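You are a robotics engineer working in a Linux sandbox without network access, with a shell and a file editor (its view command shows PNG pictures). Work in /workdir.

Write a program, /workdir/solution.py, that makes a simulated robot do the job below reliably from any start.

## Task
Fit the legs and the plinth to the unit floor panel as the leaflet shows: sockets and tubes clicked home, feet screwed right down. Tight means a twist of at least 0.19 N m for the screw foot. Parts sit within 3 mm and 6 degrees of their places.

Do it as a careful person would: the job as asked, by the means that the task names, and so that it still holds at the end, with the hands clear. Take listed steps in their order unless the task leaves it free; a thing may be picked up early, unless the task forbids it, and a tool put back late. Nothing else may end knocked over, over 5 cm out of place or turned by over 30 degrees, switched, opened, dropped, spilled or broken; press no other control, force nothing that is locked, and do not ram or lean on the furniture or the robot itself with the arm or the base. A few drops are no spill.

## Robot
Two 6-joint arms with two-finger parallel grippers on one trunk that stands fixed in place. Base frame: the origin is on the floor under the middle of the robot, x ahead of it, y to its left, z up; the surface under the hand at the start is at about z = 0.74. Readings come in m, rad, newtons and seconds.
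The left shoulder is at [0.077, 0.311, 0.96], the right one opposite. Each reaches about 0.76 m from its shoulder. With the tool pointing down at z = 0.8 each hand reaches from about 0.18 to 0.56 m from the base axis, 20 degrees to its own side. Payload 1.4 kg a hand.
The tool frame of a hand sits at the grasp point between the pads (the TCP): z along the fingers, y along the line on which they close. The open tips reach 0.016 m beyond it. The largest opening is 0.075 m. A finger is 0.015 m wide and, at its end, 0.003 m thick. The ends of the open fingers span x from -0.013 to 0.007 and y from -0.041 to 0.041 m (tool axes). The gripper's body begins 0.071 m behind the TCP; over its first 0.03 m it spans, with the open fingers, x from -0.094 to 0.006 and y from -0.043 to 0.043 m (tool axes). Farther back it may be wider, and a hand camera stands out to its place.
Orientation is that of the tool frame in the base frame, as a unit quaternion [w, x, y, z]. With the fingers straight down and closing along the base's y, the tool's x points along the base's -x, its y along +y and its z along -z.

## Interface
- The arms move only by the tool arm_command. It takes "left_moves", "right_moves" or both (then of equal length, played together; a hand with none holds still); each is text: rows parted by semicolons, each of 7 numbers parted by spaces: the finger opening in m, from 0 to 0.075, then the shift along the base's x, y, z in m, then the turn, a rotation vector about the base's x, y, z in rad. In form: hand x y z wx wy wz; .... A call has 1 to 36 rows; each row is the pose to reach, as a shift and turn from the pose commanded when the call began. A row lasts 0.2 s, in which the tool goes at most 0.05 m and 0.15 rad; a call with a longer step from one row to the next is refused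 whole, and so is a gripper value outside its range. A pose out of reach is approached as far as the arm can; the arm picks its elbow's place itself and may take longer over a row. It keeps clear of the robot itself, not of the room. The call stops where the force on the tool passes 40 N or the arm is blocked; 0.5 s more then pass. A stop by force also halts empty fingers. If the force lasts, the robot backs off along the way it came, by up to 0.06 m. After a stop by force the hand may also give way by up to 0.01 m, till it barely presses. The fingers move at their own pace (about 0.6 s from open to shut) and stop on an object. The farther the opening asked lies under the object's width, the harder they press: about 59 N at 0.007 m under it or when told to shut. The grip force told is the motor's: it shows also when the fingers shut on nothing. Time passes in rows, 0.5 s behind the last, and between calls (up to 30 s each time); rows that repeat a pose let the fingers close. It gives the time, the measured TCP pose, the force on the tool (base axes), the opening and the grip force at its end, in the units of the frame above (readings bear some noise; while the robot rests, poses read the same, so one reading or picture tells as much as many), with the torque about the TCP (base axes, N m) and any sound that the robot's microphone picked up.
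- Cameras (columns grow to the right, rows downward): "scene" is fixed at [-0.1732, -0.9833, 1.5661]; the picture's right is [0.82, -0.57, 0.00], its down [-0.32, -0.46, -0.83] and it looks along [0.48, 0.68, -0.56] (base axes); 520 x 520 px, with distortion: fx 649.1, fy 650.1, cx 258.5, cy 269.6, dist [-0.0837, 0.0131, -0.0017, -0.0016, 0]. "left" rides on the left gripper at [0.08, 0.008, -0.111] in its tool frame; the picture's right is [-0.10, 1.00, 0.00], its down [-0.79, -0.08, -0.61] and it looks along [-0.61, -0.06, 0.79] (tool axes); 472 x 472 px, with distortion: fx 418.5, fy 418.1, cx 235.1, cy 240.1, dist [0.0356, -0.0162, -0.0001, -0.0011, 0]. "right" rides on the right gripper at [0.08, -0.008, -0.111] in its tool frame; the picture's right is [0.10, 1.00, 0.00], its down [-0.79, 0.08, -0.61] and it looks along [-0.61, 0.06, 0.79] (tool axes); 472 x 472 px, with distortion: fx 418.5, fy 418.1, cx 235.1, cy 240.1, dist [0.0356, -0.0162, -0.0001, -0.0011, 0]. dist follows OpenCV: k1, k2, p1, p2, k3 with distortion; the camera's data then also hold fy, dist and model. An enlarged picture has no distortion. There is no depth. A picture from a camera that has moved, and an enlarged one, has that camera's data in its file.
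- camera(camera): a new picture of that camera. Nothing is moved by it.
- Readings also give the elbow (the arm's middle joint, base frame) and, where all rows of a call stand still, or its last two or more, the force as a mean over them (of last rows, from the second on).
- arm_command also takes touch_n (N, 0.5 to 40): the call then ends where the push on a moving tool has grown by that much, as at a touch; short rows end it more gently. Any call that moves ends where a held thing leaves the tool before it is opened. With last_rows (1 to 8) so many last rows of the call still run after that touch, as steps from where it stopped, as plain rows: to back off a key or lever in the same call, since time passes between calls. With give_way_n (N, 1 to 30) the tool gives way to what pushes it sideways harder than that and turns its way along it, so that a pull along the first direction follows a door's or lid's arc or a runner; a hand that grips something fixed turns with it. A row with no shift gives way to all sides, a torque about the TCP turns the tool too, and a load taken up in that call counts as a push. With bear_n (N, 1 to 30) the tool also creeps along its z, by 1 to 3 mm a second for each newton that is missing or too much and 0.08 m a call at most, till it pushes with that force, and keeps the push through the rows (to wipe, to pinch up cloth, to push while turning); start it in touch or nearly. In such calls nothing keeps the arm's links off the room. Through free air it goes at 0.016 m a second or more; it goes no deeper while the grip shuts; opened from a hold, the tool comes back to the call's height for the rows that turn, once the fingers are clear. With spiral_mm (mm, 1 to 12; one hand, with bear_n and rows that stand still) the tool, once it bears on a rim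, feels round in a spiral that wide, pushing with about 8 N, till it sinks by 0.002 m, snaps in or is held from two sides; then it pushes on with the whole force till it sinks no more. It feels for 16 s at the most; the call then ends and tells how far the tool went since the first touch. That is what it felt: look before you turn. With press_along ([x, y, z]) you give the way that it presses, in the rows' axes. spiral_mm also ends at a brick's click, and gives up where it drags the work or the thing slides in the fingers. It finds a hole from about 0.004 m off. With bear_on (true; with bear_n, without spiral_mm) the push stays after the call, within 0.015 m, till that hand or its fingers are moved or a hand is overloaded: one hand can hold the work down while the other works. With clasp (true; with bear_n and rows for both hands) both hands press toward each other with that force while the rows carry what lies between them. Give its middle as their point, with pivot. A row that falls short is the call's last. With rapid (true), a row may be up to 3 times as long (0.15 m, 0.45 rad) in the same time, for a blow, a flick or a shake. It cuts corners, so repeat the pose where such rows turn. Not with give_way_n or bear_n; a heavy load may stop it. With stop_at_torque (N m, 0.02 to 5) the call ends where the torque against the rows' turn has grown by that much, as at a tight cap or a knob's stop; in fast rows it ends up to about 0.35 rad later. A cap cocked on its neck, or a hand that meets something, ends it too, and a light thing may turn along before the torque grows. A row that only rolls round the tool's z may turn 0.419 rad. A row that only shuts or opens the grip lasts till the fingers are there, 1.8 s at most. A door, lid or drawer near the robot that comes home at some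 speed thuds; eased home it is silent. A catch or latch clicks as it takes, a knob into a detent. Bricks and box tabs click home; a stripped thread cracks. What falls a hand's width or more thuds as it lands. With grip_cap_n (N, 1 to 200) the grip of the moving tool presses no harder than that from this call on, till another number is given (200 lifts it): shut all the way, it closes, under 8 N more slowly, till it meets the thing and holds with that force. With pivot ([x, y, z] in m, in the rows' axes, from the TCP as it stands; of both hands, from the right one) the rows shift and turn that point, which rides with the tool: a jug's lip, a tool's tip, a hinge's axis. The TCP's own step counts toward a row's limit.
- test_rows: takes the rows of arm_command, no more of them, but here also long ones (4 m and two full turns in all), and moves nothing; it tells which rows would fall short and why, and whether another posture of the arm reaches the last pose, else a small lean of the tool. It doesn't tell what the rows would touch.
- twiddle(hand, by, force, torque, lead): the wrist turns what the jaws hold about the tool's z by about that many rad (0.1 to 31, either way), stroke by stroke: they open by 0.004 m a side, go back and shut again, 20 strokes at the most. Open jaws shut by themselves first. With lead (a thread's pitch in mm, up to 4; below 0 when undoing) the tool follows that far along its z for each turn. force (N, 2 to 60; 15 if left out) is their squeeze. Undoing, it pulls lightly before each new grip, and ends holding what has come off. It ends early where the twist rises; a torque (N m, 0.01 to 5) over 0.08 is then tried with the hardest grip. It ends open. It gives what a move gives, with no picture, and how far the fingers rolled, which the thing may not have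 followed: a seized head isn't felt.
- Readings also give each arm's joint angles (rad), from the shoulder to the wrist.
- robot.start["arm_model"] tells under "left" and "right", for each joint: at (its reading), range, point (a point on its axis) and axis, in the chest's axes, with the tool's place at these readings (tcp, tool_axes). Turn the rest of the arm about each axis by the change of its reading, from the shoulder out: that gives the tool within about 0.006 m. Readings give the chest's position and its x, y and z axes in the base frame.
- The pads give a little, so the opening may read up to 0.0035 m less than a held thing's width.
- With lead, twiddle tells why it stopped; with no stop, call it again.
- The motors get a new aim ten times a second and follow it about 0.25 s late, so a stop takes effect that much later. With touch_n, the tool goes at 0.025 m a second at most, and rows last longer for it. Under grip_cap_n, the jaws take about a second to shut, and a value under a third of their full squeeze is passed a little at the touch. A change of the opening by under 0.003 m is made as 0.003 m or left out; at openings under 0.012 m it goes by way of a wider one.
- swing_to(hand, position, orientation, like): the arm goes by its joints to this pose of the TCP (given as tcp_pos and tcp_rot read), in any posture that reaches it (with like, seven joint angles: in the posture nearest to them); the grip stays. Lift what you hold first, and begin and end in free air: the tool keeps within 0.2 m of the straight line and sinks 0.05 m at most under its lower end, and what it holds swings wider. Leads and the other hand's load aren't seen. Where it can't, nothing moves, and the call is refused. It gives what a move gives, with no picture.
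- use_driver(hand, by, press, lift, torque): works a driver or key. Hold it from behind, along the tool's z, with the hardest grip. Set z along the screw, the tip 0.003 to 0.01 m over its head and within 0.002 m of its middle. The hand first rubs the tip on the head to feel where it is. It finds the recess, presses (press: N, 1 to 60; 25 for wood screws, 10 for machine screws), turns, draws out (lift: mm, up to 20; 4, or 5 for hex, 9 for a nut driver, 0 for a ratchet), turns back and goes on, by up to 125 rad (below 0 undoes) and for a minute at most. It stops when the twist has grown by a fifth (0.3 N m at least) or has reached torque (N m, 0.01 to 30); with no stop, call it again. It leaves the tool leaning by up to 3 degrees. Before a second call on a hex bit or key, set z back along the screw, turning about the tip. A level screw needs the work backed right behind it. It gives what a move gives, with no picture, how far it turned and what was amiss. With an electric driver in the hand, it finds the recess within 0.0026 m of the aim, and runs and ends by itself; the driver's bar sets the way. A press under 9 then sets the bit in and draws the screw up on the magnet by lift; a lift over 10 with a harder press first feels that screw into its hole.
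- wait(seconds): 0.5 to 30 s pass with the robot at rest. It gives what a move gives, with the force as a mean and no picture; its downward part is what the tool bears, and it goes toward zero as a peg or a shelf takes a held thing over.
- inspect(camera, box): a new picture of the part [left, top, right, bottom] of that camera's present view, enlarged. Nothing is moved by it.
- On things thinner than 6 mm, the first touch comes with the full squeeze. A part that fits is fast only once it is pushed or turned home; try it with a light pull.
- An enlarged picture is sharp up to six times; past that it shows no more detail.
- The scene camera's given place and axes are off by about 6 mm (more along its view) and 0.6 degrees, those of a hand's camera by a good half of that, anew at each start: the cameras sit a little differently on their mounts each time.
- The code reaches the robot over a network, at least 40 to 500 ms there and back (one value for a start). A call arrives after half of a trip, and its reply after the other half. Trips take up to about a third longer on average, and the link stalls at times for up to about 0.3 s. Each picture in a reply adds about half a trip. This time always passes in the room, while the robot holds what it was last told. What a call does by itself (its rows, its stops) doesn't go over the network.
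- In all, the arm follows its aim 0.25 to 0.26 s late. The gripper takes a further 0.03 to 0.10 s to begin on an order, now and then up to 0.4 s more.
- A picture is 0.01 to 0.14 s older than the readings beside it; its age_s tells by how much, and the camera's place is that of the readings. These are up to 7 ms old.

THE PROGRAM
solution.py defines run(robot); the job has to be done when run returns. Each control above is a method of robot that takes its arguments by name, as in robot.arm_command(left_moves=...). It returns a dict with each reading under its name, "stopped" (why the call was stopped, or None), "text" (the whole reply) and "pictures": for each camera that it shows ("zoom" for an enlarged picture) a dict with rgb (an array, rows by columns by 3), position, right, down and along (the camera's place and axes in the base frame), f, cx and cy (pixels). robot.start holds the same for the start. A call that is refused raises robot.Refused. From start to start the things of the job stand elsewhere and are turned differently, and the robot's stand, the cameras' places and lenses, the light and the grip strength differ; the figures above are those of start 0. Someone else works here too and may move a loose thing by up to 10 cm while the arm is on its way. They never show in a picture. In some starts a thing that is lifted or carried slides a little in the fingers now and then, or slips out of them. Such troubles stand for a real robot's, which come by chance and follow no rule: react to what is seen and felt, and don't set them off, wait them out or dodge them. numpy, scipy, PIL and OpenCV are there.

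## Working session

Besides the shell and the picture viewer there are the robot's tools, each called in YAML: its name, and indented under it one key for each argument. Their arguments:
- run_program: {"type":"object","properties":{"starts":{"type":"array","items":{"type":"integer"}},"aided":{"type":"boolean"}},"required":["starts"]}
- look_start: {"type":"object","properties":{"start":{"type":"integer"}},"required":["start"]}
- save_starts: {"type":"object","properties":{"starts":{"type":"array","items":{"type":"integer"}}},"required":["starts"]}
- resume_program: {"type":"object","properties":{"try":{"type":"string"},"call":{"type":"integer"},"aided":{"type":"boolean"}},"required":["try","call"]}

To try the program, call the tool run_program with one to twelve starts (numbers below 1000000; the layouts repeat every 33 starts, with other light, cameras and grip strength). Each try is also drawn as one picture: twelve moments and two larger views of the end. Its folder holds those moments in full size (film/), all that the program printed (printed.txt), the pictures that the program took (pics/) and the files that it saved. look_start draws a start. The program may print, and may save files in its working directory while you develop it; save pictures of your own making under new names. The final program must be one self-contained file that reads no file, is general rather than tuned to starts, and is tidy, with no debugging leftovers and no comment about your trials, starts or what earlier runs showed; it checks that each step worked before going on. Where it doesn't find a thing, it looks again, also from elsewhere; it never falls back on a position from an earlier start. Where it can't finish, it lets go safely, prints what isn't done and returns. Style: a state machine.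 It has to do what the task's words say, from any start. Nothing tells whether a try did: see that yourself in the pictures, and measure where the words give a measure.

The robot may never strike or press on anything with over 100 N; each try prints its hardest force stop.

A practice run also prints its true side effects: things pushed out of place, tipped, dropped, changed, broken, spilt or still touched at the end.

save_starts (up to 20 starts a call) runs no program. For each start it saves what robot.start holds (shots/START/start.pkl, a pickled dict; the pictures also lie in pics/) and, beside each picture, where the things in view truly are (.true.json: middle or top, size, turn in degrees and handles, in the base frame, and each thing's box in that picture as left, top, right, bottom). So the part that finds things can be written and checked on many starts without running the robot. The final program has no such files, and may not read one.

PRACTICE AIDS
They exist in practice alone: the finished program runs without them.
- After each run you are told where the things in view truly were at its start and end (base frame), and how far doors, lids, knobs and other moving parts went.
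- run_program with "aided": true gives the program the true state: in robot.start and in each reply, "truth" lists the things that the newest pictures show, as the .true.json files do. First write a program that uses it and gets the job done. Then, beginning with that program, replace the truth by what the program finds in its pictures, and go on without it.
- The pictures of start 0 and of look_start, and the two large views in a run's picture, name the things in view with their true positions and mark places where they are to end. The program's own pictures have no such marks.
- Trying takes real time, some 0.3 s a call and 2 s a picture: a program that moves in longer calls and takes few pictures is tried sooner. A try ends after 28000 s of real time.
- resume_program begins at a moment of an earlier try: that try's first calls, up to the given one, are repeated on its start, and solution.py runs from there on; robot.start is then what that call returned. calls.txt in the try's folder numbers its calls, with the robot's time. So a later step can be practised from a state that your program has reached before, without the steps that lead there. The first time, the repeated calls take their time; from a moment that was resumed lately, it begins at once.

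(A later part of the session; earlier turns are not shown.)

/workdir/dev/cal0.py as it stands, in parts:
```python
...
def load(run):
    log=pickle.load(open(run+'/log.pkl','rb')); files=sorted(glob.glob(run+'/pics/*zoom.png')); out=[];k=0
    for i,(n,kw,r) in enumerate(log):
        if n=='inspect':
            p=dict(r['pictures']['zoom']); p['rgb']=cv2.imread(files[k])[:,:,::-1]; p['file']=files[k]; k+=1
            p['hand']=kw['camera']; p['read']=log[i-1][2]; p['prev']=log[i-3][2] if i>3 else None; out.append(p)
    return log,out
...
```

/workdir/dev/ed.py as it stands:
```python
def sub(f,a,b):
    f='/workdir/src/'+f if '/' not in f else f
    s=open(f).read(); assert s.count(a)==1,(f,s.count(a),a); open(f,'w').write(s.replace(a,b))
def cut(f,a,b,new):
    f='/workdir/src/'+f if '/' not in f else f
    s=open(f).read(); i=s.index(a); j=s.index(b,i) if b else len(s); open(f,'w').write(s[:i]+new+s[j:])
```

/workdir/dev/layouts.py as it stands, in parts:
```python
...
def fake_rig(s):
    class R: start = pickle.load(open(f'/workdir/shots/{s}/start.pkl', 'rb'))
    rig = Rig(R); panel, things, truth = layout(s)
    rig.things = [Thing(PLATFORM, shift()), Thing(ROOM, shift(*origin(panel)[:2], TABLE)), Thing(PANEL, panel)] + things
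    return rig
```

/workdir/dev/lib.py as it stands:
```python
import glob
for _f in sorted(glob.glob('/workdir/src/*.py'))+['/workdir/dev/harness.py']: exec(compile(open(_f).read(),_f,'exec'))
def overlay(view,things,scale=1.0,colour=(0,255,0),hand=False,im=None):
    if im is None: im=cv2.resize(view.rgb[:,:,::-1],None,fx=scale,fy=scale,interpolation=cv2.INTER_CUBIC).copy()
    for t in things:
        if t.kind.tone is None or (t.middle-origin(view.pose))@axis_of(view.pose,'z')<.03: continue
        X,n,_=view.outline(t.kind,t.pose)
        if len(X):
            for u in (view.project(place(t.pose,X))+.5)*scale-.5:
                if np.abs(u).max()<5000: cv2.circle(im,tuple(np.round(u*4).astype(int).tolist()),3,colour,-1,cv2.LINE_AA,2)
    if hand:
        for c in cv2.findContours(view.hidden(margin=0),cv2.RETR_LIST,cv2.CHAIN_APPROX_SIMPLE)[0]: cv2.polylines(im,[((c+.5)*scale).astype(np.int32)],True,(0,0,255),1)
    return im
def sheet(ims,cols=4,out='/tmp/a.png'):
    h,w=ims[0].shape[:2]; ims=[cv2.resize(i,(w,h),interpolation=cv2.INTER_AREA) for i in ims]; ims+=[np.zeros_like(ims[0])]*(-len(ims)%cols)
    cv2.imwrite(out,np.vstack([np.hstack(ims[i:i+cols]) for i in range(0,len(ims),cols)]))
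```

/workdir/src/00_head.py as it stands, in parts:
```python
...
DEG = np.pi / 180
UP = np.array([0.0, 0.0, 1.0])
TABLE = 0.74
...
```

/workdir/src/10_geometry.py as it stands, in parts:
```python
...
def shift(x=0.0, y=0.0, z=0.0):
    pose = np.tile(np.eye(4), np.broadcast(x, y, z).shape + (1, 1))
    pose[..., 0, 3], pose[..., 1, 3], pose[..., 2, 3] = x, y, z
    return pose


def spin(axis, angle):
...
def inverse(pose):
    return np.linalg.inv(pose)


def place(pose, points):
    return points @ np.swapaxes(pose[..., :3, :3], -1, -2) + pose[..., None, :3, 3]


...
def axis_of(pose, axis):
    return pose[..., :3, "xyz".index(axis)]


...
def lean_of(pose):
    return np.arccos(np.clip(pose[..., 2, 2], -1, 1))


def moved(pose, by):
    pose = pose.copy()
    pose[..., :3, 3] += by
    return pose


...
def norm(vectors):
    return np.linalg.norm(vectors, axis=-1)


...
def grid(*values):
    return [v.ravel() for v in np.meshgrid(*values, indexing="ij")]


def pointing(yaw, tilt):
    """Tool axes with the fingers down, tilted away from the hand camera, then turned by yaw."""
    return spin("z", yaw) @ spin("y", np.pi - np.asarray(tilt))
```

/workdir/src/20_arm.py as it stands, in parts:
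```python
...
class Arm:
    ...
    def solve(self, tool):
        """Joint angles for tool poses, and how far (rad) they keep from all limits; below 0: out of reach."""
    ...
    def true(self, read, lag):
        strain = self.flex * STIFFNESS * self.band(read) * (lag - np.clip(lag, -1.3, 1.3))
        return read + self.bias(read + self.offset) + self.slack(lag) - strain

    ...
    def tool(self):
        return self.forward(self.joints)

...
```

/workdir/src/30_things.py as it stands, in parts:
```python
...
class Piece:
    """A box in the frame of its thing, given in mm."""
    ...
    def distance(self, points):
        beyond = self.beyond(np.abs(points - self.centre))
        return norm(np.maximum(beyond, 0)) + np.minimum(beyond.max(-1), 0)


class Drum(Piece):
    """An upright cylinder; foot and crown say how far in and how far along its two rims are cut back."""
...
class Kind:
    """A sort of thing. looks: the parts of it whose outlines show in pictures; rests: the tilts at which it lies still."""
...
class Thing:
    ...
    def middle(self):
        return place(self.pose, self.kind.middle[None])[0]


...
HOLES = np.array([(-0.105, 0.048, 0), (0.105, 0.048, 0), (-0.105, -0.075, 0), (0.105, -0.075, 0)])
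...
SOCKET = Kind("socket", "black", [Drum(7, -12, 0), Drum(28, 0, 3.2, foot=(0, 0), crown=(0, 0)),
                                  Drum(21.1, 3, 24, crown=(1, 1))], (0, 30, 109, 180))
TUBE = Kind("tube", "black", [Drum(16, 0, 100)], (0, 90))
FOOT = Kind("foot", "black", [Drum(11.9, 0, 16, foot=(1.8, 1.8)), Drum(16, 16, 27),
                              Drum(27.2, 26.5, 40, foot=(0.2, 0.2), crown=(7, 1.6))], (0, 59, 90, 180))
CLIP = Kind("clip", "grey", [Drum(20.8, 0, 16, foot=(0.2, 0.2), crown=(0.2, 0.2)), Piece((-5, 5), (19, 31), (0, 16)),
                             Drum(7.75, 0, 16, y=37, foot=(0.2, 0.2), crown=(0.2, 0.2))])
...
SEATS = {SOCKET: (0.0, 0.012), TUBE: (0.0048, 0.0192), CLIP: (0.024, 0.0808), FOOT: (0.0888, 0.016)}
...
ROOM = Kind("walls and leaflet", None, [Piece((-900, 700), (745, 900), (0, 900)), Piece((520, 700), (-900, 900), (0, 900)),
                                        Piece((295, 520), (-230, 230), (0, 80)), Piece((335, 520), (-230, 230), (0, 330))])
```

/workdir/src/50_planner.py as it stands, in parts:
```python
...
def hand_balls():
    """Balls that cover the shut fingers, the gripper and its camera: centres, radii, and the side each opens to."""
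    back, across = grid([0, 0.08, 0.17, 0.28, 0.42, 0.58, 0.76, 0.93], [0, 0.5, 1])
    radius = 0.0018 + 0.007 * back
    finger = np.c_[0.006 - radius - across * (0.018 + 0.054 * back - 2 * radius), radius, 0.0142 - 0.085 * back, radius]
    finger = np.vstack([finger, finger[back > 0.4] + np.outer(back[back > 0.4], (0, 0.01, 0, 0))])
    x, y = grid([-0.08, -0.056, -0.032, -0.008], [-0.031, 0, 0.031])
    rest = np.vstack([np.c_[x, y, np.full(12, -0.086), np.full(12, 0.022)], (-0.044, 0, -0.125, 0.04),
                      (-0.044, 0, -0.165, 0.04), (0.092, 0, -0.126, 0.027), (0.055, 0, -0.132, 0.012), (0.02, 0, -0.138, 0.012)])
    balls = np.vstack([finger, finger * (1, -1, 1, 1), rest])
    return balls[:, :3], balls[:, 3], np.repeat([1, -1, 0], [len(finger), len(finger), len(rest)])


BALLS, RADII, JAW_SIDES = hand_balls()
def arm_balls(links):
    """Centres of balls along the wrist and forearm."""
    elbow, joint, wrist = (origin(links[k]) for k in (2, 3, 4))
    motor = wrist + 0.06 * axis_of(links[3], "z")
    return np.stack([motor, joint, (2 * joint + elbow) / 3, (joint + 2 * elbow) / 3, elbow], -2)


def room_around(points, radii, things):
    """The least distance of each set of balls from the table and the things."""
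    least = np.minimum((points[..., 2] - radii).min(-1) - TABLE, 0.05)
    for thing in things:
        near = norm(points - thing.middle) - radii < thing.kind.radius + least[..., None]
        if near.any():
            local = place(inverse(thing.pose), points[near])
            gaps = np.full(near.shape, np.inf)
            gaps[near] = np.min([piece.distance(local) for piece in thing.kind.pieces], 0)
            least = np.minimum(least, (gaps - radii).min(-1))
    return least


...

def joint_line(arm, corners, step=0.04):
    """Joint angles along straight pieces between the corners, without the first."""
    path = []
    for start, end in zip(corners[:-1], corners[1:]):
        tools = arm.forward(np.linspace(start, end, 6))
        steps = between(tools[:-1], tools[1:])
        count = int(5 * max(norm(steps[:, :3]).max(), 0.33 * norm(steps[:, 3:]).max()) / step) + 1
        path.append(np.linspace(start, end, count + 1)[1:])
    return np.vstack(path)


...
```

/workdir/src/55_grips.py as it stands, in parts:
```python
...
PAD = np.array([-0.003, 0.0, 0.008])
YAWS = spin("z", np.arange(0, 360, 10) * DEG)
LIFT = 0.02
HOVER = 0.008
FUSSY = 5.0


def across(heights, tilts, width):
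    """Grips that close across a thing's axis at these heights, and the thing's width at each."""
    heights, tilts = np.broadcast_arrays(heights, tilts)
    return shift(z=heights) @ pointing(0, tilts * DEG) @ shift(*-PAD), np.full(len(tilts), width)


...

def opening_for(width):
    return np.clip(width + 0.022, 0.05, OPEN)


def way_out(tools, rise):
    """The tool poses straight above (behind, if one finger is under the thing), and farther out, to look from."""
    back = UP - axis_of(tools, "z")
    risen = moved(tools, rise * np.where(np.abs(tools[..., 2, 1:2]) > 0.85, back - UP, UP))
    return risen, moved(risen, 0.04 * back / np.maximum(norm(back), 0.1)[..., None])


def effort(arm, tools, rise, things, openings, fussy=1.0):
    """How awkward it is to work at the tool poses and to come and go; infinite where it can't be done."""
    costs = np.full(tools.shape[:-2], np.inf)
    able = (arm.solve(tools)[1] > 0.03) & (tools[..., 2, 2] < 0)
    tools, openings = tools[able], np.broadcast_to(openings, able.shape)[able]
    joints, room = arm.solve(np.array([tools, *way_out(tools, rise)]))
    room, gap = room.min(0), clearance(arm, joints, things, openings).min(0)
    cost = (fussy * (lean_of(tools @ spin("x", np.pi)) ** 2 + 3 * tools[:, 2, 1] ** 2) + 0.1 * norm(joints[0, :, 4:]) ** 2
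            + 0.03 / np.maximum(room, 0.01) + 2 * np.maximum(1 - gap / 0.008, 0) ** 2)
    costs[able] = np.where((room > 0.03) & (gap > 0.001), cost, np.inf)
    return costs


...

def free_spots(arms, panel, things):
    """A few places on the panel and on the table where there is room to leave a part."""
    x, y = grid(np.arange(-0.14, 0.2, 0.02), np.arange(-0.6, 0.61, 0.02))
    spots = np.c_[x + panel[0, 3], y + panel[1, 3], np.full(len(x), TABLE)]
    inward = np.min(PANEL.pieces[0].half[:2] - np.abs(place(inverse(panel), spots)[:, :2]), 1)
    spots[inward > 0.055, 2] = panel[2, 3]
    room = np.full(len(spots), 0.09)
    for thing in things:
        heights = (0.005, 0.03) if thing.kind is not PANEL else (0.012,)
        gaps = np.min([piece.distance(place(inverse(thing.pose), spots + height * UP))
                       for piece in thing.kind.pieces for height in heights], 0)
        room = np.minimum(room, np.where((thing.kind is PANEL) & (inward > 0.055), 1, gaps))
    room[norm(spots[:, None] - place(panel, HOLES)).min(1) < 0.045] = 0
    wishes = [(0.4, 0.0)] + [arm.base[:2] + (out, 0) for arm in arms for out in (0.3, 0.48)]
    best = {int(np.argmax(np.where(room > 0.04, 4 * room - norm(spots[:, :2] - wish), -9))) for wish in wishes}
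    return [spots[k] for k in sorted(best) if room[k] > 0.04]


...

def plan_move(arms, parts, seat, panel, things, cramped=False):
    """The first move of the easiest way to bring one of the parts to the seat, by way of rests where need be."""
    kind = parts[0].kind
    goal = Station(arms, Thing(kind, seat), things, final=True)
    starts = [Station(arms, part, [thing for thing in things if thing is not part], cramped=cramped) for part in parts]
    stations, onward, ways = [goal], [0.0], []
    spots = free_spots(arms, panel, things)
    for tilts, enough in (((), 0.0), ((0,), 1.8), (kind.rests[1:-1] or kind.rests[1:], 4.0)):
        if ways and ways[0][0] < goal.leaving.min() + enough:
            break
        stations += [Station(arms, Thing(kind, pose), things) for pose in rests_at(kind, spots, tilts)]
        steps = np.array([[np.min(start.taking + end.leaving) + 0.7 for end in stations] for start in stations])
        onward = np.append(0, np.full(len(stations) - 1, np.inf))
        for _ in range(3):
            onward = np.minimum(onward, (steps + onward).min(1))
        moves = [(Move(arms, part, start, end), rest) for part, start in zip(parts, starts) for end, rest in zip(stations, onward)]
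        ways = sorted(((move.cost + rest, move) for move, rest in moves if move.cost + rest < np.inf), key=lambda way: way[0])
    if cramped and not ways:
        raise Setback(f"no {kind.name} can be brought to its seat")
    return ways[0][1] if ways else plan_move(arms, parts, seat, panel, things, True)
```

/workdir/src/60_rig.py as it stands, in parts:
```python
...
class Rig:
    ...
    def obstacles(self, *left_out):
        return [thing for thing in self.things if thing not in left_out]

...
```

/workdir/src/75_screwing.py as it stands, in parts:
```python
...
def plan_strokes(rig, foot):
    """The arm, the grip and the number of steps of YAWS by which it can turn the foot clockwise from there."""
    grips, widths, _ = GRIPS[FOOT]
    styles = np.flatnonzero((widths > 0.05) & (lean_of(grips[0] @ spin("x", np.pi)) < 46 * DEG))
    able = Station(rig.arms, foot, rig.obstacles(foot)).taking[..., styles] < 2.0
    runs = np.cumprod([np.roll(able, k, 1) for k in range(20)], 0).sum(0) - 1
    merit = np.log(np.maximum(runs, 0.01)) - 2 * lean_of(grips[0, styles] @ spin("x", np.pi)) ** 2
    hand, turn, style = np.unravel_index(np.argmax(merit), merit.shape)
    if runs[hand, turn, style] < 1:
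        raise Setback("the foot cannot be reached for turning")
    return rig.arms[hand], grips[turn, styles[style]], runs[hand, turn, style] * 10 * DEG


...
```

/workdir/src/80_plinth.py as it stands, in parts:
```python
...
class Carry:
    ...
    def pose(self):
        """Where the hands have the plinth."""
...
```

View /workdir/start0/pics/000_scene.png

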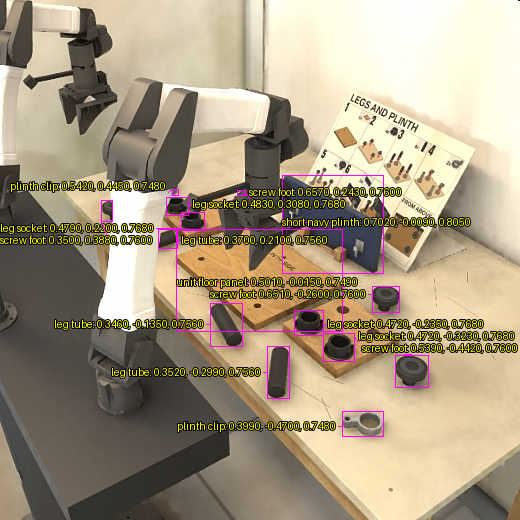

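```bash
cd /workdir; cat dev/ed.py dev/layouts.py dev/p.py; python3 - <<'P'
import json,glob,numpy as np
for n in range(33):
    seen={}
    for f in glob.glob(f'shots/{n}/pics/*.true.json'):
        d=json.load(open(f)); d=d if isinstance(d,list) else d.get('things',d)
        for t in d:
            if 'foot' in t['name']: seen[tuple(np.round(t['centre'],3))]=t
    r=[(round(min(np.hypot(c[0]-.06,c[1]-s*.3) for s in(1,-1)),3),round(c[2],3),t.get('tilt')) for c,t in seen.items()]
    print(n,sorted([(float(a),float(b),c) for a,b,c in r])[::-1][:2])
P
```

```text
def sub(f,a,b):
    f='/workdir/src/'+f if '/' not in f else f
    s=open(f).read(); assert s.count(a)==1,(f,s.count(a),a); open(f,'w').write(s.replace(a,b))
def cut(f,a,b,new):
    f='/workdir/src/'+f if '/' not in f else f
    s=open(f).read(); i=s.index(a); j=s.index(b,i) if b else len(s); open(f,'w').write(s[:i]+new+s[j:])
import json
def layout(s):
    seen = {}
    for f in sorted(glob.glob(f'/workdir/shots/{s}/pics/*.true.json'), key=lambda f: 'scene' not in f):
        d = json.load(open(f)); d = d if isinstance(d, list) else d.get('things', d)
        for t in d: seen.setdefault((t['name'], tuple(np.round(t['centre'], 2))), t)
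    truth = list(seen.values()); tp = true_things(truth, 'panel')[0]
    panel = shift(*tp['centre'][:2], 0.758) @ spin('z', tp['yaw'] * DEG)
    return panel, things_from_truth(truth, panel), truth
def fake_rig(s):
    class R: start = pickle.load(open(f'/workdir/shots/{s}/start.pkl', 'rb'))
    rig = Rig(R); panel, things, truth = layout(s)
    rig.things = [Thing(PLATFORM, shift()), Thing(ROOM, shift(*origin(panel)[:2], TABLE)), Thing(PANEL, panel)] + things
    return rig
exec(open('/workdir/dev/lib.py').read()); exec(open('/workdir/dev/layouts.py').read())
rng=np.random.default_rng(0)
for s in map(int,sys.argv[1:]):
    rig=fake_rig(s); panel=rig.things[2].pose; out=[]; t0=time.process_time()
    for t in rig.things:
        if t.kind is TUBE and lean_of(t.pose)>1 and rng.random()<.5: t.pose=t.pose@shift(z=.1)@spin('x',np.pi)
    for kind in (SOCKET,TUBE,CLIP,FOOT):
        for h in range(2 if kind is CLIP else 4):
            seat=panel@shift(*HOLES[h])@shift(z=SEATS[kind][0]); o=kind.name[0].upper()
            for k in range(5):
                parts=[t for t in rig.things if t.kind is kind and not hasattr(t,'done')]
                if not parts: o+='-'; break
                try: m=plan_move(rig.arms,parts,seat,panel,rig.things)
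                except Setback: o+='FAIL'; break
                o+=f'{m.arm.name[0]}{lean_of(m.part.pose@m.grip@spin("x",np.pi))/DEG:.0f}'; m.part.pose=m.goal
                if m.final: m.part.done=1; o+=f'>{lean_of(m.grip@spin("x",np.pi))/DEG:.0f}'; break
            out.append(o)
    print(s,f'{time.process_time()-t0:.0f}s',' '.join(out),flush=True)
0 [(0.6, 0.76, 0), (0.592, 0.76, 0)]
1 [(0.605, 0.76, 0), (0.514, 0.76, 0)]
2 [(0.649, 0.76, 0), (0.604, 0.76, 0)]
3 [(0.616, 0.76, 0), (0.589, 0.76, 0)]
4 [(0.719, 0.76, 0), (0.636, 0.76, 0)]
5 [(0.582, 0.76, 0), (0.55, 0.76, 0)]
6 [(0.603, 0.76, 0), (0.597, 0.76, 0)]
7 [(0.588, 0.76, 0), (0.569, 0.76, 0)]
8 [(0.704, 0.76, 0), (0.525, 0.76, 0)]
9 [(0.605, 0.76, 0), (0.577, 0.76, 0)]
10 [(0.634, 0.76, 0), (0.617, 0.76, 0)]
11 [(0.64, 0.76, 0), (0.609, 0.76, 0)]
12 [(0.699, 0.76, 0), (0.621, 0.76, 0)]
13 [(0.593, 0.76, 0), (0.538, 0.76, 0)]
14 [(0.638, 0.76, 0), (0.59, 0.76, 0)]
15 [(0.633, 0.76, 0), (0.632, 0.76, 0)]
16 [(0.626, 0.76, 0), (0.622, 0.76, 0)]
17 [(0.578, 0.76, 0), (0.518, 0.76, 0)]
18 [(0.56, 0.76, 0), (0.551, 0.76, 0)]
19 [(0.732, 0.76, 0), (0.692, 0.76, 0)]
20 [(0.566, 0.76, 0), (0.468, 0.766, 0)]
21 [(0.601, 0.76, 0), (0.565, 0.76, 0)]
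22 [(0.623, 0.76, 0), (0.501, 0.76, 0)]
23 [(0.68, 0.76, 0), (0.671, 0.76, 0)]
24 [(0.59, 0.76, 0), (0.54, 0.76, 0)]
25 [(0.638, 0.76, 0), (0.627, 0.76, 0)]
26 [(0.585, 0.76, 0), (0.576, 0.76, 0)]
27 [(0.666, 0.76, 0), (0.649, 0.76, 0)]
28 [(0.576, 0.76, 0), (0.576, 0.76, 0)]
29 [(0.698, 0.76, 0), (0.685, 0.76, 0)]
30 [(0.573, 0.76, 0), (0.546, 0.76, 0)]
31 [(0.699, 0.76, 0), (0.644, 0.76, 59)]
32 [(0.691, 0.76, 0), (0.602, 0.76, 59)]
```

```bash
cd /workdir; cp -r src src_031; python3 - <<'P'
exec(open('dev/ed.py').read())
# planner
sub('50_planner.py','''(0.092, 0, -0.126, 0.027), (0.055''','''(0.092, 0.008, -0.126, 0.022), (0.092, -0.008, -0.126, 0.022),
                      (0.055''')
cut('50_planner.py','def room_around','def joint_line','''def room_around(points, radii, things, floor=TABLE):
    """The least distance of each set of balls from the floor and the things; 0.05 at most."""
    least = np.minimum((points[..., 2] - radii).min(-1) - floor, 0.05)
    for thing in things:
        near = norm(points - thing.middle) - radii < thing.kind.radius + least[..., None]
        if near.any():
            local = place(inverse(thing.pose), points[near])
            gaps = np.full(near.shape, np.inf)
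            gaps[near] = np.min([piece.distance(local) for piece in thing.kind.pieces], 0)
            least = np.minimum(least, (gaps - radii).min(-1))
    return least


def balls_of(arm, joints, opening=None, load=None):
    """Centres and radii of balls that cover the arm and its load (a thing in the tool's frame)."""
    links = arm.links(joints)
    opening = np.asarray(arm.span if opening is None else opening)
    points = [place(links[-1], BALLS + opening[..., None, None] * np.outer(JAW_SIDES, (0, 0.5, 0))), arm_balls(links)]
    if load:
        points.append(place(links[-1] @ load.pose, load.kind.skin))
    points = np.concatenate(points, -2)
    return points, np.pad(np.append(RADII, [0.05] * 5), (0, points.shape[-2] - len(RADII) - 5))


def clearance(arm, joints, things, opening=None, load=None):
    return room_around(*balls_of(arm, joints, opening, load), things)


def arm_as_thing(arm, joints=None):
    """The arm and its load, with room to spare."""
    links = arm.links(arm.joints if joints is None else joints)
    hand = [(-0.02, 0, -0.04), (-0.04, 0, -0.13), (0.07, 0, -0.12)] + ([arm.load.middle] if arm.load else [])
    centres = np.vstack([place(links[-1], np.array(hand)), arm_balls(links)]) * 1000
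    radii = [65] * 3 + [45] * (len(hand) - 3) + [65] * 5
    return Thing(Kind("arm", None, [Drum(r, z - r, z + r, x, y) for (x, y, z), r in zip(centres, radii)]), shift())


def hand_as_thing(arm):
    """The hand as another camera sees it."""
    gap = 500 * arm.span
    fingers = [Piece((-11 - 55 * back, 7), (side * gap, side * (gap + 4 + 24 * back)), (16 - 87 * back, 34 - 87 * back))
               for back in (0.2, 0.4, 0.6, 0.8, 1.0) for side in (1, -1)]
    body = [Piece((-94, 8), (-48, 48), (-104, -69)), Drum(42, -220, -100, x=-44), Piece((0, 114), (-28, 28), (-148, -104))]
    return Thing(Kind("hand", None, fingers + body), arm.tool)


''')
# grips
cut('55_grips.py','def across(','def opening_for','''def across(heights, tilts, width, pad=PAD, rolls=0, drawback=0.0):
    """Grips that close across a thing's axis at these heights: tool poses as the fingers come, tool poses once the
    thing has settled between them, the thing's widths, and what speaks against each."""
    heights, tilts, rolls = np.broadcast_arrays(heights, tilts, rolls)
    coming, settled = (shift(z=heights) @ pointing(0, tilts * DEG) @ spin("z", roll * DEG) @ shift(*-np.array(pad))
                       for roll in (rolls, 0))
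    return coming, settled, np.full(len(tilts), width), drawback + np.abs(rolls) / 10


def grips_on(kind):
    """The grips on a kind of part, in its frame; the poses are laid out as turns about its axis by styles."""
    gentle, steep, under = np.arange(-40, 61, 5), np.arange(70, 121, 10), np.arange(130, 231, 10)
    raised = 0.003 * np.minimum(np.abs(gentle) / 25, 1)
    if kind is SOCKET:
        families = [across(0.0225 + raised, gentle, 0.042), across(0.016, np.r_[steep, -steep, -50, -60], 0.042),
                    across(0.004, under, 0.056)]
    elif kind is TUBE:
        families = [across(*grid([0.025, 0.05, 0.075], np.arange(0, 360, 10)), 0.032)]
    elif kind is CLIP:
        families = [across(0.0115 + raised, gentle, 0.042)]
    else:
        tilts, rolls = grid([50, 54, 57, 60], [0, -14, 14])
        families = [across(0.032, np.r_[gentle, steep, -steep, -50, -60], 0.055), across(0.028, under, 0.055),
                    across(0.0335, tilts, 0.055, (-0.005, 0, 0.014), rolls, 1.0),
                    across(0.035, tilts, 0.054, (-0.009, 0, 0.019), rolls, 3.0)]
    coming, settled, widths, drawbacks = (np.concatenate(column) for column in zip(*families))
    return YAWS[:, None] @ coming, YAWS[:, None] @ settled, widths, drawbacks


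GRIPS = {kind: grips_on(kind) for kind in SEATS}


''')
cut('55_grips.py','def effort(','def free_spots','''def effort(arm, tools, rise, things, openings, fussy=1.0, spare=1.0):
    """How awkward it is to work at the tool poses and to come and go; infinite where there is too little to spare."""
    costs = np.full(tools.shape[:-2], np.inf)
    able = (arm.solve(tools)[1] > 0.03 * spare) & (tools[..., 2, 2] < 0)
    tools, openings = tools[able], np.broadcast_to(openings, able.shape)[able]
    joints, room = arm.solve(np.array([tools, *way_out(tools, rise)]))
    room, balls = room.min(0), balls_of(arm, joints, openings)
    below = room_around(*balls, [thing for thing in things if thing.kind.tone == "wood"]).min(0)
    beside = room_around(*balls, [thing for thing in things if thing.kind.tone != "wood"], 0).min(0)
    cost = (fussy * (lean_of(tools @ spin("x", np.pi)) ** 2 + 3 * tools[:, 2, 1] ** 2) + 0.1 * norm(joints[0, :, 4:]) ** 2
            + 0.03 / np.maximum(room, 0.01) + 2 * np.maximum(1 - below / 0.008, 0) ** 2 + 2 * np.maximum(1 - beside / 0.011, 0) ** 2)
    costs[able] = np.where((room > 0.03 * spare) & (np.minimum(below, beside) > 0.004 * spare - 0.003), cost, np.inf)
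    return costs


class Station:
    """A pose at which a part is taken or left, with the effort of each grip (arms by turns by styles).

    Where it is cramped, the fingers open only a little wider than the part and may brush its neighbours.
    """

    def __init__(self, arms, part, things, final=False, cramped=False):
        self.pose, self.final = part.pose, final
        rise, fussy = (SEATS[part.kind][1] + HOVER, FUSSY) if final else (LIFT, 1.0)
        coming, settled, widths, drawbacks = GRIPS[part.kind]
        self.openings = widths + 0.011 if cramped else opening_for(widths)
        self.taking = drawbacks + np.array([effort(arm, part.pose @ coming, rise, things + [part],
                                                   self.openings - 0.006 * cramped, fussy) for arm in arms])
        alike = np.argmin(norm((settled[0, :, None] - coming[0]).reshape(len(widths), -1, 16)), 1)
        self.leaving = self.taking if part.kind is CLIP else self.taking.min(1, keepdims=True)[..., alike]


class Move:
    """The easiest way to bring a part from one station to another in one grip."""

    def __init__(self, arms, part, start, end):
        costs = start.taking + end.leaving
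        hand, turn, style = np.unravel_index(np.argmin(costs), costs.shape)
        coming, settled, widths, _ = GRIPS[part.kind]
        self.grip, self.hold = coming[turn, style], settled[turn, style]
        self.width, self.opening = widths[style], start.openings[style]
        self.cost, self.arm, self.part, self.goal, self.final = costs.min(), arms[hand], part, end.pose, end.final


''')
sub('75_screwing.py','grips, widths, _ = GRIPS[FOOT]','grips = GRIPS[FOOT][0]')
sub('75_screwing.py','(widths > 0.05) & (lean_of(grips[0] @ spin("x", np.pi)) < 46 * DEG))','lean_of(grips[0] @ spin("x", np.pi)) < 46 * DEG)')
P
cat > dev/ff.py <<'P'
exec(open('/workdir/dev/lib.py').read()); exec(open('/workdir/dev/layouts.py').read())
for s in map(int,sys.argv[1:]):
    rig=fake_rig(s); panel=rig.things[2].pose
    rig.things=[t for t in rig.things if t.kind not in (SOCKET,TUBE,CLIP)]+[Thing(k,panel@shift(*h)@shift(z=SEATS[k][0])) for k in (SOCKET,TUBE) for h in HOLES]
    for f in [t for t in rig.things if t.kind is FOOT]:
        r=min(norm(f.middle[:2]-a.base[:2]) for a in rig.arms)
        if r<.64: continue
        st=Station(rig.arms,f,[t for t in rig.things if t is not f and (t.kind is not FOOT)])
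        h,tu,sty=np.unravel_index(np.argmin(st.taking),st.taking.shape); tool=f.pose@GRIPS[FOOT][0][tu,sty]; a=rig.arms[h]
        print(s,round(r,3),round(lean_of(f.pose)/DEG),'cost',st.taking.min().round(1),'drawback',GRIPS[FOOT][3][sty],'tilt',round(lean_of(tool@spin('x',np.pi))/DEG),'room',a.solve(tool)[1].round(3),'gap',clearance(a,a.solve(tool)[0],rig.things,.075).round(4),'n',np.isfinite(st.taking).sum())
P
python3 dev/ff.py 2 4 8 11 12 19 23 27 29 31 32
```

```text
2 0.649 0 cost 0.7 drawback 0.0 tilt 45 room 0.266 gap 0.0103 n 137
4 0.719 0 cost 2.5 drawback 1.0 tilt 57 room 0.071 gap 0.0064 n 27
8 0.704 0 cost 1.3 drawback 0.0 tilt 55 room 0.093 gap 0.009 n 44
12 0.699 0 cost 4.0 drawback 1.0 tilt 50 room 0.047 gap 0.0021 n 6
19 0.692 0 cost 1.1 drawback 0.0 tilt 55 room 0.188 gap 0.009 n 112
19 0.732 0 cost inf drawback 0.0 tilt 40 room -3.068 gap -0.0043 n 0
23 0.68 0 cost 1.0 drawback 0.0 tilt 50 room 0.161 gap 0.0103 n 114
23 0.671 0 cost inf drawback 0.0 tilt 40 room -1.58 gap -0.0336 n 0
27 0.666 0 cost 0.9 drawback 0.0 tilt 45 room 0.132 gap 0.0103 n 52
27 0.649 0 cost 0.7 drawback 0.0 tilt 45 room 0.263 gap 0.0103 n 141
29 0.685 0 cost 1.0 drawback 0.0 tilt 50 room 0.12 gap 0.0103 n 133
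29 0.698 0 cost 2.7 drawback 1.0 tilt 50 room 0.049 gap 0.0052 n 11
31 0.699 0 cost 2.6 drawback 1.0 tilt 50 room 0.055 gap 0.0052 n 22
31 0.644 59 cost 0.8 drawback 0.0 tilt 44 room 0.227 gap 0.0103 n 27
32 0.691 0 cost 1.1 drawback 0.0 tilt 55 room 0.196 gap 0.009 n 87
```

```bash
cd /workdir; python3 - <<'P'
exec(open('/workdir/dev/lib.py').read()); exec(open('/workdir/dev/layouts.py').read())
ims=[]
for s in (19,23,12,29,31,4):
    rig=fake_rig(s); im=np.full((520,900,3),255,np.uint8)
    f=lambda p:(int(450-p[1]*620),int(540-p[0]*620))
    for t in rig.things:
        if t.kind is ROOM: pcs=t.kind.pieces[2:]
        else: pcs=t.kind.pieces
        for p in pcs:
            h=cv2.convexHull(np.array([f(q) for q in place(t.pose,p.corners)],np.int32)); cv2.polylines(im,[h],True,(0,0,200) if t.kind is FOOT else (0,0,0),1)
        if t.kind is FOOT: cv2.putText(im,'%.3f'%min(norm(t.middle[:2]-a.base[:2]) for a in rig.arms),f(t.middle),0,.45,(200,0,0))
    cv2.putText(im,str(s),(10,30),0,1,(0,0,0)); ims.append(im)
sheet(ims,2)
P
```

```text
(no output)
```

View /tmp/a.png

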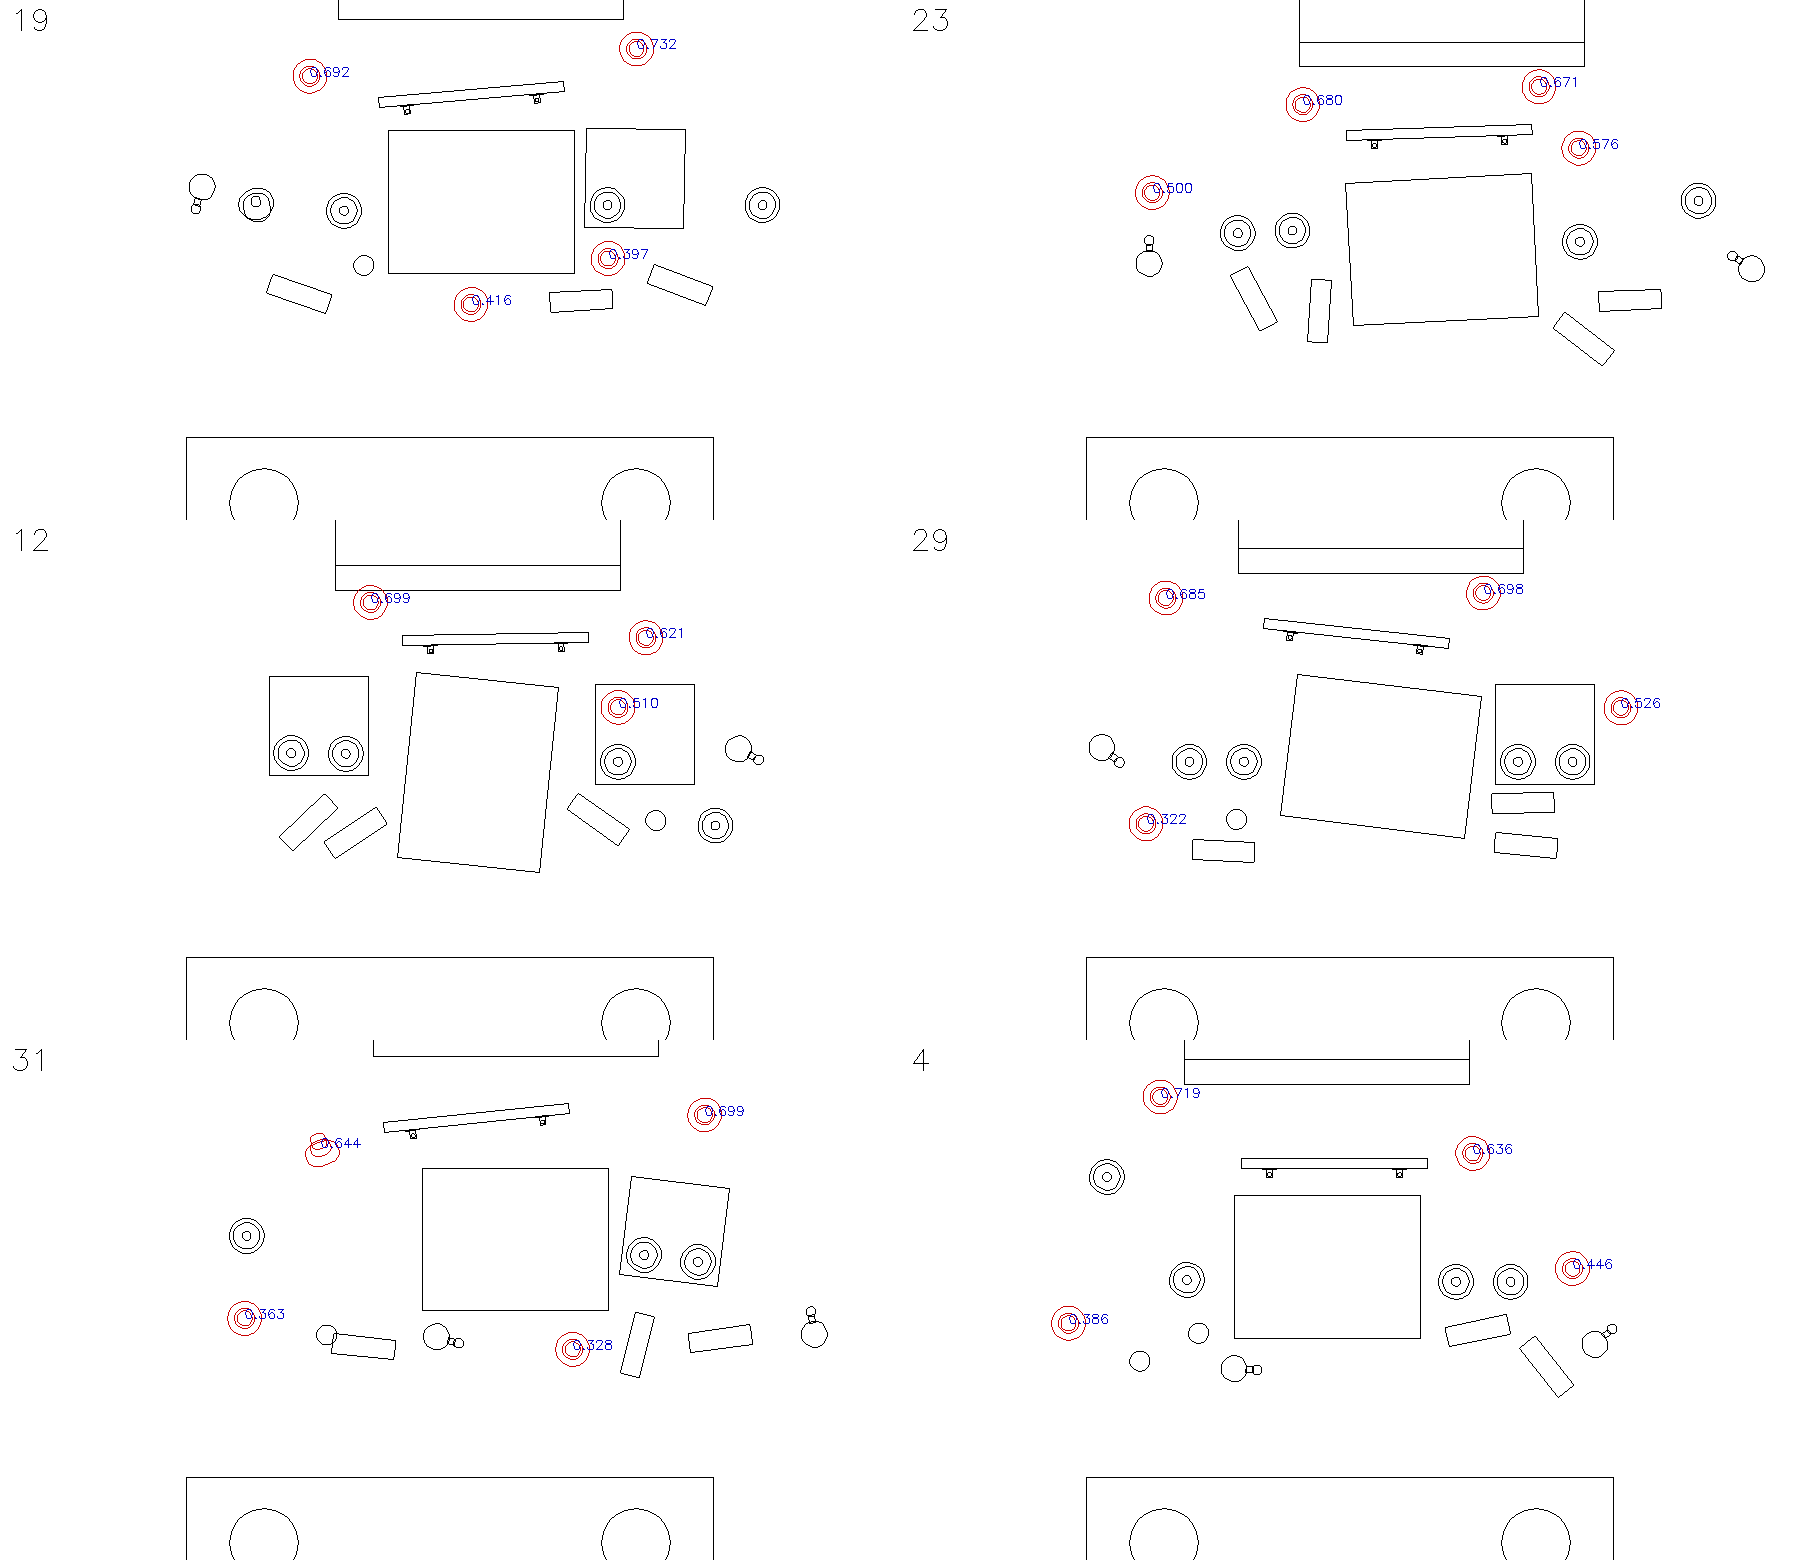

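```bash
cd /workdir; cat > dev/ff2.py <<'P'
exec(open('/workdir/dev/lib.py').read()); exec(open('/workdir/dev/layouts.py').read())
for s,R in ((19,.732),(23,.671),(12,.699)):
    rig=fake_rig(s); panel=rig.things[2].pose
    rig.things=[t for t in rig.things if t.kind not in (SOCKET,TUBE,CLIP)]+[Thing(k,panel@shift(*h)@shift(z=SEATS[k][0])) for k in (SOCKET,TUBE) for h in HOLES]
    f=[t for t in rig.things if t.kind is FOOT and abs(min(norm(t.middle[:2]-a.base[:2]) for a in rig.arms)-R)<.002][0]
    a=min(rig.arms,key=lambda a:norm(f.middle-a.base)); things=[t for t in rig.things if t.kind is not FOOT]
    for h,pad in ((.032,PAD),(.0335,(-.005,0,.014)),(.035,(-.009,0,.019)),(.036,(-.011,0,.024))):
      for roll in (0,14,28,42):
        y,t,r=grid(np.arange(-70,71,2.5),np.arange(36,76,2),[roll,-roll])
        tools=shift(*f.middle[:2],TABLE+h)@pointing(y*DEG,t*DEG)@spin('z',r*DEG)@shift(*-np.array(pad))
        j,room=a.solve(tools); ok=room>0
        if not ok.any(): print(s,pad[2],roll,'none'); continue
        gap=clearance(a,j[ok],things,.075); m=np.minimum(room[ok]/8,gap); k=np.argmax(m)
        print(s,pad[2],roll,'reach',(room[ok][k]/8*1e3).round(1),'gap',(gap[k]*1e3).round(1),y[ok][k],t[ok][k],r[ok][k])
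P
python3 dev/ff2.py
```

```text
19 0.008 0 reach 11.8 gap -22.3 2.5 66 0
19 0.008 14 reach 2.4 gap -22.5 22.5 66 -14
19 0.008 28 reach 3.7 gap -10.0 22.5 64 -28
19 0.008 42 reach 2.3 gap -0.3 20.0 60 -42
19 0.014 0 reach 11.5 gap -23.8 15.0 66 0
19 0.014 14 reach 0.7 gap -14.9 25.0 64 -14
19 0.014 28 reach 0.0 gap -0.8 22.5 60 -28
19 0.014 42 reach 4.1 gap 3.5 17.5 58 -42
19 0.019 0 reach 4.5 gap -17.8 5.0 58 0
19 0.019 14 reach 0.2 gap -10.8 -5.0 56 14
19 0.019 28 reach 4.6 gap 3.5 22.5 60 -28
19 0.019 42 reach 6.0 gap 6.0 10.0 56 -42
19 0.024 0 reach 4.6 gap -9.5 -2.5 56 0
19 0.024 14 reach 1.8 gap -5.5 27.5 62 -14
19 0.024 28 reach 8.9 gap 6.8 22.5 60 -28
19 0.024 42 reach 10.9 gap 8.5 7.5 56 -42
23 0.008 0 reach 1.7 gap -9.2 45.0 60 0
23 0.008 14 reach 0.0 gap -4.5 42.5 60 14
23 0.008 28 reach 1.4 gap -5.1 27.5 50 28
23 0.008 42 reach 10.3 gap -0.2 27.5 54 42
23 0.014 0 reach 0.6 gap -7.0 45.0 58 0
23 0.014 14 reach 4.0 gap -4.0 42.5 60 14
23 0.014 28 reach 1.5 gap -1.7 42.5 62 28
23 0.014 42 reach 7.1 gap 1.0 40.0 64 42
23 0.019 0 reach 1.0 gap -2.5 47.5 60 0
23 0.019 14 reach 1.3 gap -1.0 50.0 60 -14
23 0.019 28 reach 16.5 gap -0.4 47.5 60 -28
23 0.019 42 reach 37.9 gap 1.2 45.0 64 -42
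23 0.024 0 reach 3.5 gap -0.2 47.5 60 0
23 0.024 14 reach 4.3 gap 0.8 45.0 60 14
23 0.024 28 reach 18.1 gap 3.4 47.5 60 -28
23 0.024 42 reach 46.2 gap 4.5 42.5 64 -42
12 0.008 0 reach 0.6 gap -1.0 -15.0 50 0
12 0.008 14 reach 1.6 gap 1.5 -12.5 50 -14
12 0.008 28 reach 4.0 gap 4.8 -12.5 50 -28
12 0.008 42 reach 2.4 gap 2.0 -20.0 50 -42
12 0.014 0 reach 6.2 gap 3.0 -17.5 50 0
12 0.014 14 reach 6.2 gap 5.9 -17.5 50 -14
12 0.014 28 reach 7.5 gap 9.5 -17.5 50 -28
12 0.014 42 reach 10.2 gap 6.2 -17.5 50 -42
12 0.019 0 reach 11.0 gap 5.8 -22.5 50 0
12 0.019 14 reach 8.3 gap 7.6 -25.0 50 -14
12 0.019 28 reach 12.3 gap 12.2 -20.0 50 -28
12 0.019 42 reach 11.1 gap 9.6 -15.0 48 -42
12 0.024 0 reach 14.6 gap 8.9 -25.0 50 0
12 0.024 14 reach 11.1 gap 10.4 -27.5 50 -14
12 0.024 28 reach 15.4 gap 15.1 -22.5 50 -28
12 0.024 42 reach 14.3 gap 12.6 -17.5 48 -42
```

```bash
cd /workdir; python3 - <<'P'
exec(open('dev/ed.py').read())
cut('55_grips.py','def across(','def grips_on','''def across(heights, tilts, width, pad=PAD, rolls=0, yaws=0, drawback=0.0):
    """Grips that close across a thing's axis at these heights: tool poses as the fingers come, tool poses once the
    thing has settled between them, the thing's widths, and what speaks against each."""
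    heights, tilts, rolls = np.broadcast_arrays(heights, tilts, rolls)
    coming, settled = (shift(z=heights) @ pointing(yaws * DEG, tilts * DEG) @ spin("z", roll * DEG) @ shift(*-np.array(pad))
                       for roll in (rolls, 0))
    return coming, settled, np.full(len(tilts), width), drawback + np.abs(rolls) / 10


''')
cut('55_grips.py','        tilts, rolls = grid([50','    coming, settled, widths, drawbacks = (np','''        families = [across(0.032, np.r_[gentle, steep, -steep, -50, -60], 0.055), across(0.028, under, 0.055)]
        for height, pad, rolls, drawback in ((0.0335, (-0.005, 0, 0.014), (0, -14, 14), 1), (0.035, (-0.009, 0, 0.019), (0, -14, 14), 3),
                                             (0.033, (-0.004, 0, 0.011), (-28, 28, -40, 40), 1)):
            tilts, rolls, yaws = grid((50, 54, 57, 60), rolls, (0, 5))
            families.append(across(height, tilts, 0.055, pad, rolls, yaws, drawback))
''')
cut('55_grips.py','class Station','class Move','''class Station:
    """A pose at which a part is taken or left, with the effort of each grip (arms by turns by styles).

    role: "seat", "rest", "source", or "cramped source", where the fingers open only a little wider than the part and
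    may brush its neighbours. Grips with a drawback serve only to fetch a part from its source.
    """

    def __init__(self, arms, part, things, role):
        self.pose, self.final, cramped = part.pose, role == "seat", role == "cramped source"
        rise, fussy = (SEATS[part.kind][1] + HOVER, FUSSY) if self.final else (LIFT, 1.0)
        coming, settled, widths, drawbacks = GRIPS[part.kind]
        plain = drawbacks == 0
        styles = plain | role.endswith("source")
        self.openings = widths + 0.011 if cramped else opening_for(widths)
        self.taking = np.full((len(arms),) + coming.shape[:2], np.inf)
        self.taking[..., styles] = drawbacks[styles] + [
            effort(arm, part.pose @ coming[:, styles], rise, things + [part], self.openings[styles] - 0.003 * cramped, fussy,
                   1 - 0.7 * cramped) for arm in arms]
        alike = np.argmin(norm((settled[0, :, None] - coming[0, plain]).reshape(len(widths), -1, 16)), 1)
        self.leaving = self.taking if part.kind is CLIP else self.taking.min(1, keepdims=True)[..., alike]


''')
sub('55_grips.py','things, final=True)','things, "seat")')
sub('55_grips.py','if thing is not part], cramped=cramped) for part in parts]','if thing is not part], role) for part in parts]')
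sub('55_grips.py','Thing(kind, pose), things) for pose','Thing(kind, pose), things, "rest") for pose')
sub('55_grips.py','panel, things, cramped=False):','panel, things, role="source"):')
sub('55_grips.py','by way of rests where need be."""','by way of rests where need be; or None."""')
cut('55_grips.py','    if cramped and not ways',None,'''    return ways[0][1] if ways else None


def plan_drag(arms, tubes, things):
    """The easiest way to draw a lying tube sideways with the open fingers held high, from where they can't get round it:
    the arm, and its tool poses at the start and the end; or None."""
    ways = []
    for tube, arm, sign in itertools.product(tubes, arms, (1, -1)):
        others = [thing for thing in things if thing is not tube]
        by = 0.025 * sign * np.cross(UP, axis_of(tube.pose, "z"))
        line = place(tube.pose, np.outer(np.linspace(0, 0.1, 11), UP))
        before, after = (room_around(line + share * by, 0.0, others, 0)[()] for share in (0, 1))
        if lean_of(tube.pose) > 1 and after > before + 0.008:
            tilts, turns = grid(np.arange(-20, 51, 10) * DEG, (0, np.pi))
            along = np.arctan2(*axis_of(tube.pose, "z")[1::-1])
            starts = shift(*tube.middle + 0.017 * UP) @ pointing(along + turns, tilts) @ shift(*-PAD)
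            ends = moved(starts, 1.5 * by)
            costs = sum(effort(arm, tools, LIFT, others, DRAG_OPENING, spare=0.3) for tools in (starts, ends)) - 50 * after
            ways.append((costs.min(), arm, starts[np.argmin(costs)], ends[np.argmin(costs)]))
    best = min(ways, key=lambda way: way[0], default=(np.inf,))
    return best[1:] if best[0] < np.inf else None
''')
sub('55_grips.py','FUSSY = 5.0\n','FUSSY = 5.0\nDRAG_OPENING = 0.056\n')
sub('75_screwing.py','rig.obstacles(foot)).taking','rig.obstacles(foot), "rest").taking')
P
sed -i 's/and (t.kind is not FOOT)\])$/and (t.kind is not FOOT)],"source")\n        if st.taking.min()==np.inf: print("cramped"); st=Station(rig.arms,f,[t for t in rig.things if t.kind is not FOOT],"cramped source")/' dev/ff.py; python3 dev/ff.py 4 8 12 19 23 29 31 32
```

```text
4 0.719 0 cost 2.5 drawback 1.0 tilt 57 room 0.071 gap 0.0064 n 81
8 0.704 0 cost 1.3 drawback 0.0 tilt 55 room 0.093 gap 0.009 n 126
12 0.699 0 cost 4.0 drawback 1.0 tilt 50 room 0.047 gap 0.0021 n 17
19 0.692 0 cost 1.1 drawback 0.0 tilt 55 room 0.188 gap 0.009 n 327
cramped
19 0.732 0 cost inf drawback 0.0 tilt 40 room -3.068 gap -0.0043 n 0
23 0.68 0 cost 1.0 drawback 0.0 tilt 50 room 0.161 gap 0.0103 n 330
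cramped
23 0.671 0 cost 6.8 drawback 2.4 tilt 57 room 0.048 gap -0.005 n 7
29 0.685 0 cost 1.0 drawback 0.0 tilt 50 room 0.12 gap 0.0103 n 386
29 0.698 0 cost 2.7 drawback 1.0 tilt 50 room 0.049 gap 0.0052 n 41
31 0.699 0 cost 2.6 drawback 1.0 tilt 50 room 0.056 gap 0.0052 n 83
31 0.644 59 cost 0.8 drawback 0.0 tilt 44 room 0.227 gap 0.0103 n 42
32 0.691 0 cost 1.1 drawback 0.0 tilt 55 room 0.196 gap 0.009 n 211
```

```bash
cd /workdir; python3 - <<'P'
exec(open('dev/ed.py').read())
cut('55_grips.py','def way_out','def effort','''def way_out(tools, rise):
    """The tool poses above, along the faces of the pads, and farther out, to look from."""
    up = UP - axis_of(tools, "y") * tools[..., 2, 1:2]
    back = up - axis_of(tools, "z")
    risen = moved(tools, rise * up)
    return risen, moved(risen, 0.04 * back / np.maximum(norm(back), 0.1)[..., None])


''')
P
python3 dev/ff.py 12 19 23
```

```text
12 0.699 0 cost 4.0 drawback 1.0 tilt 50 room 0.047 gap 0.0021 n 26
19 0.692 0 cost 1.1 drawback 0.0 tilt 55 room 0.188 gap 0.009 n 394
19 0.732 0 cost 8.9 drawback 5.0 tilt 60 room 0.046 gap 0.0019 n 1
23 0.68 0 cost 1.0 drawback 0.0 tilt 50 room 0.161 gap 0.0103 n 394
cramped
23 0.671 0 cost 7.4 drawback 2.4 tilt 57 room 0.048 gap -0.005 n 7
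```

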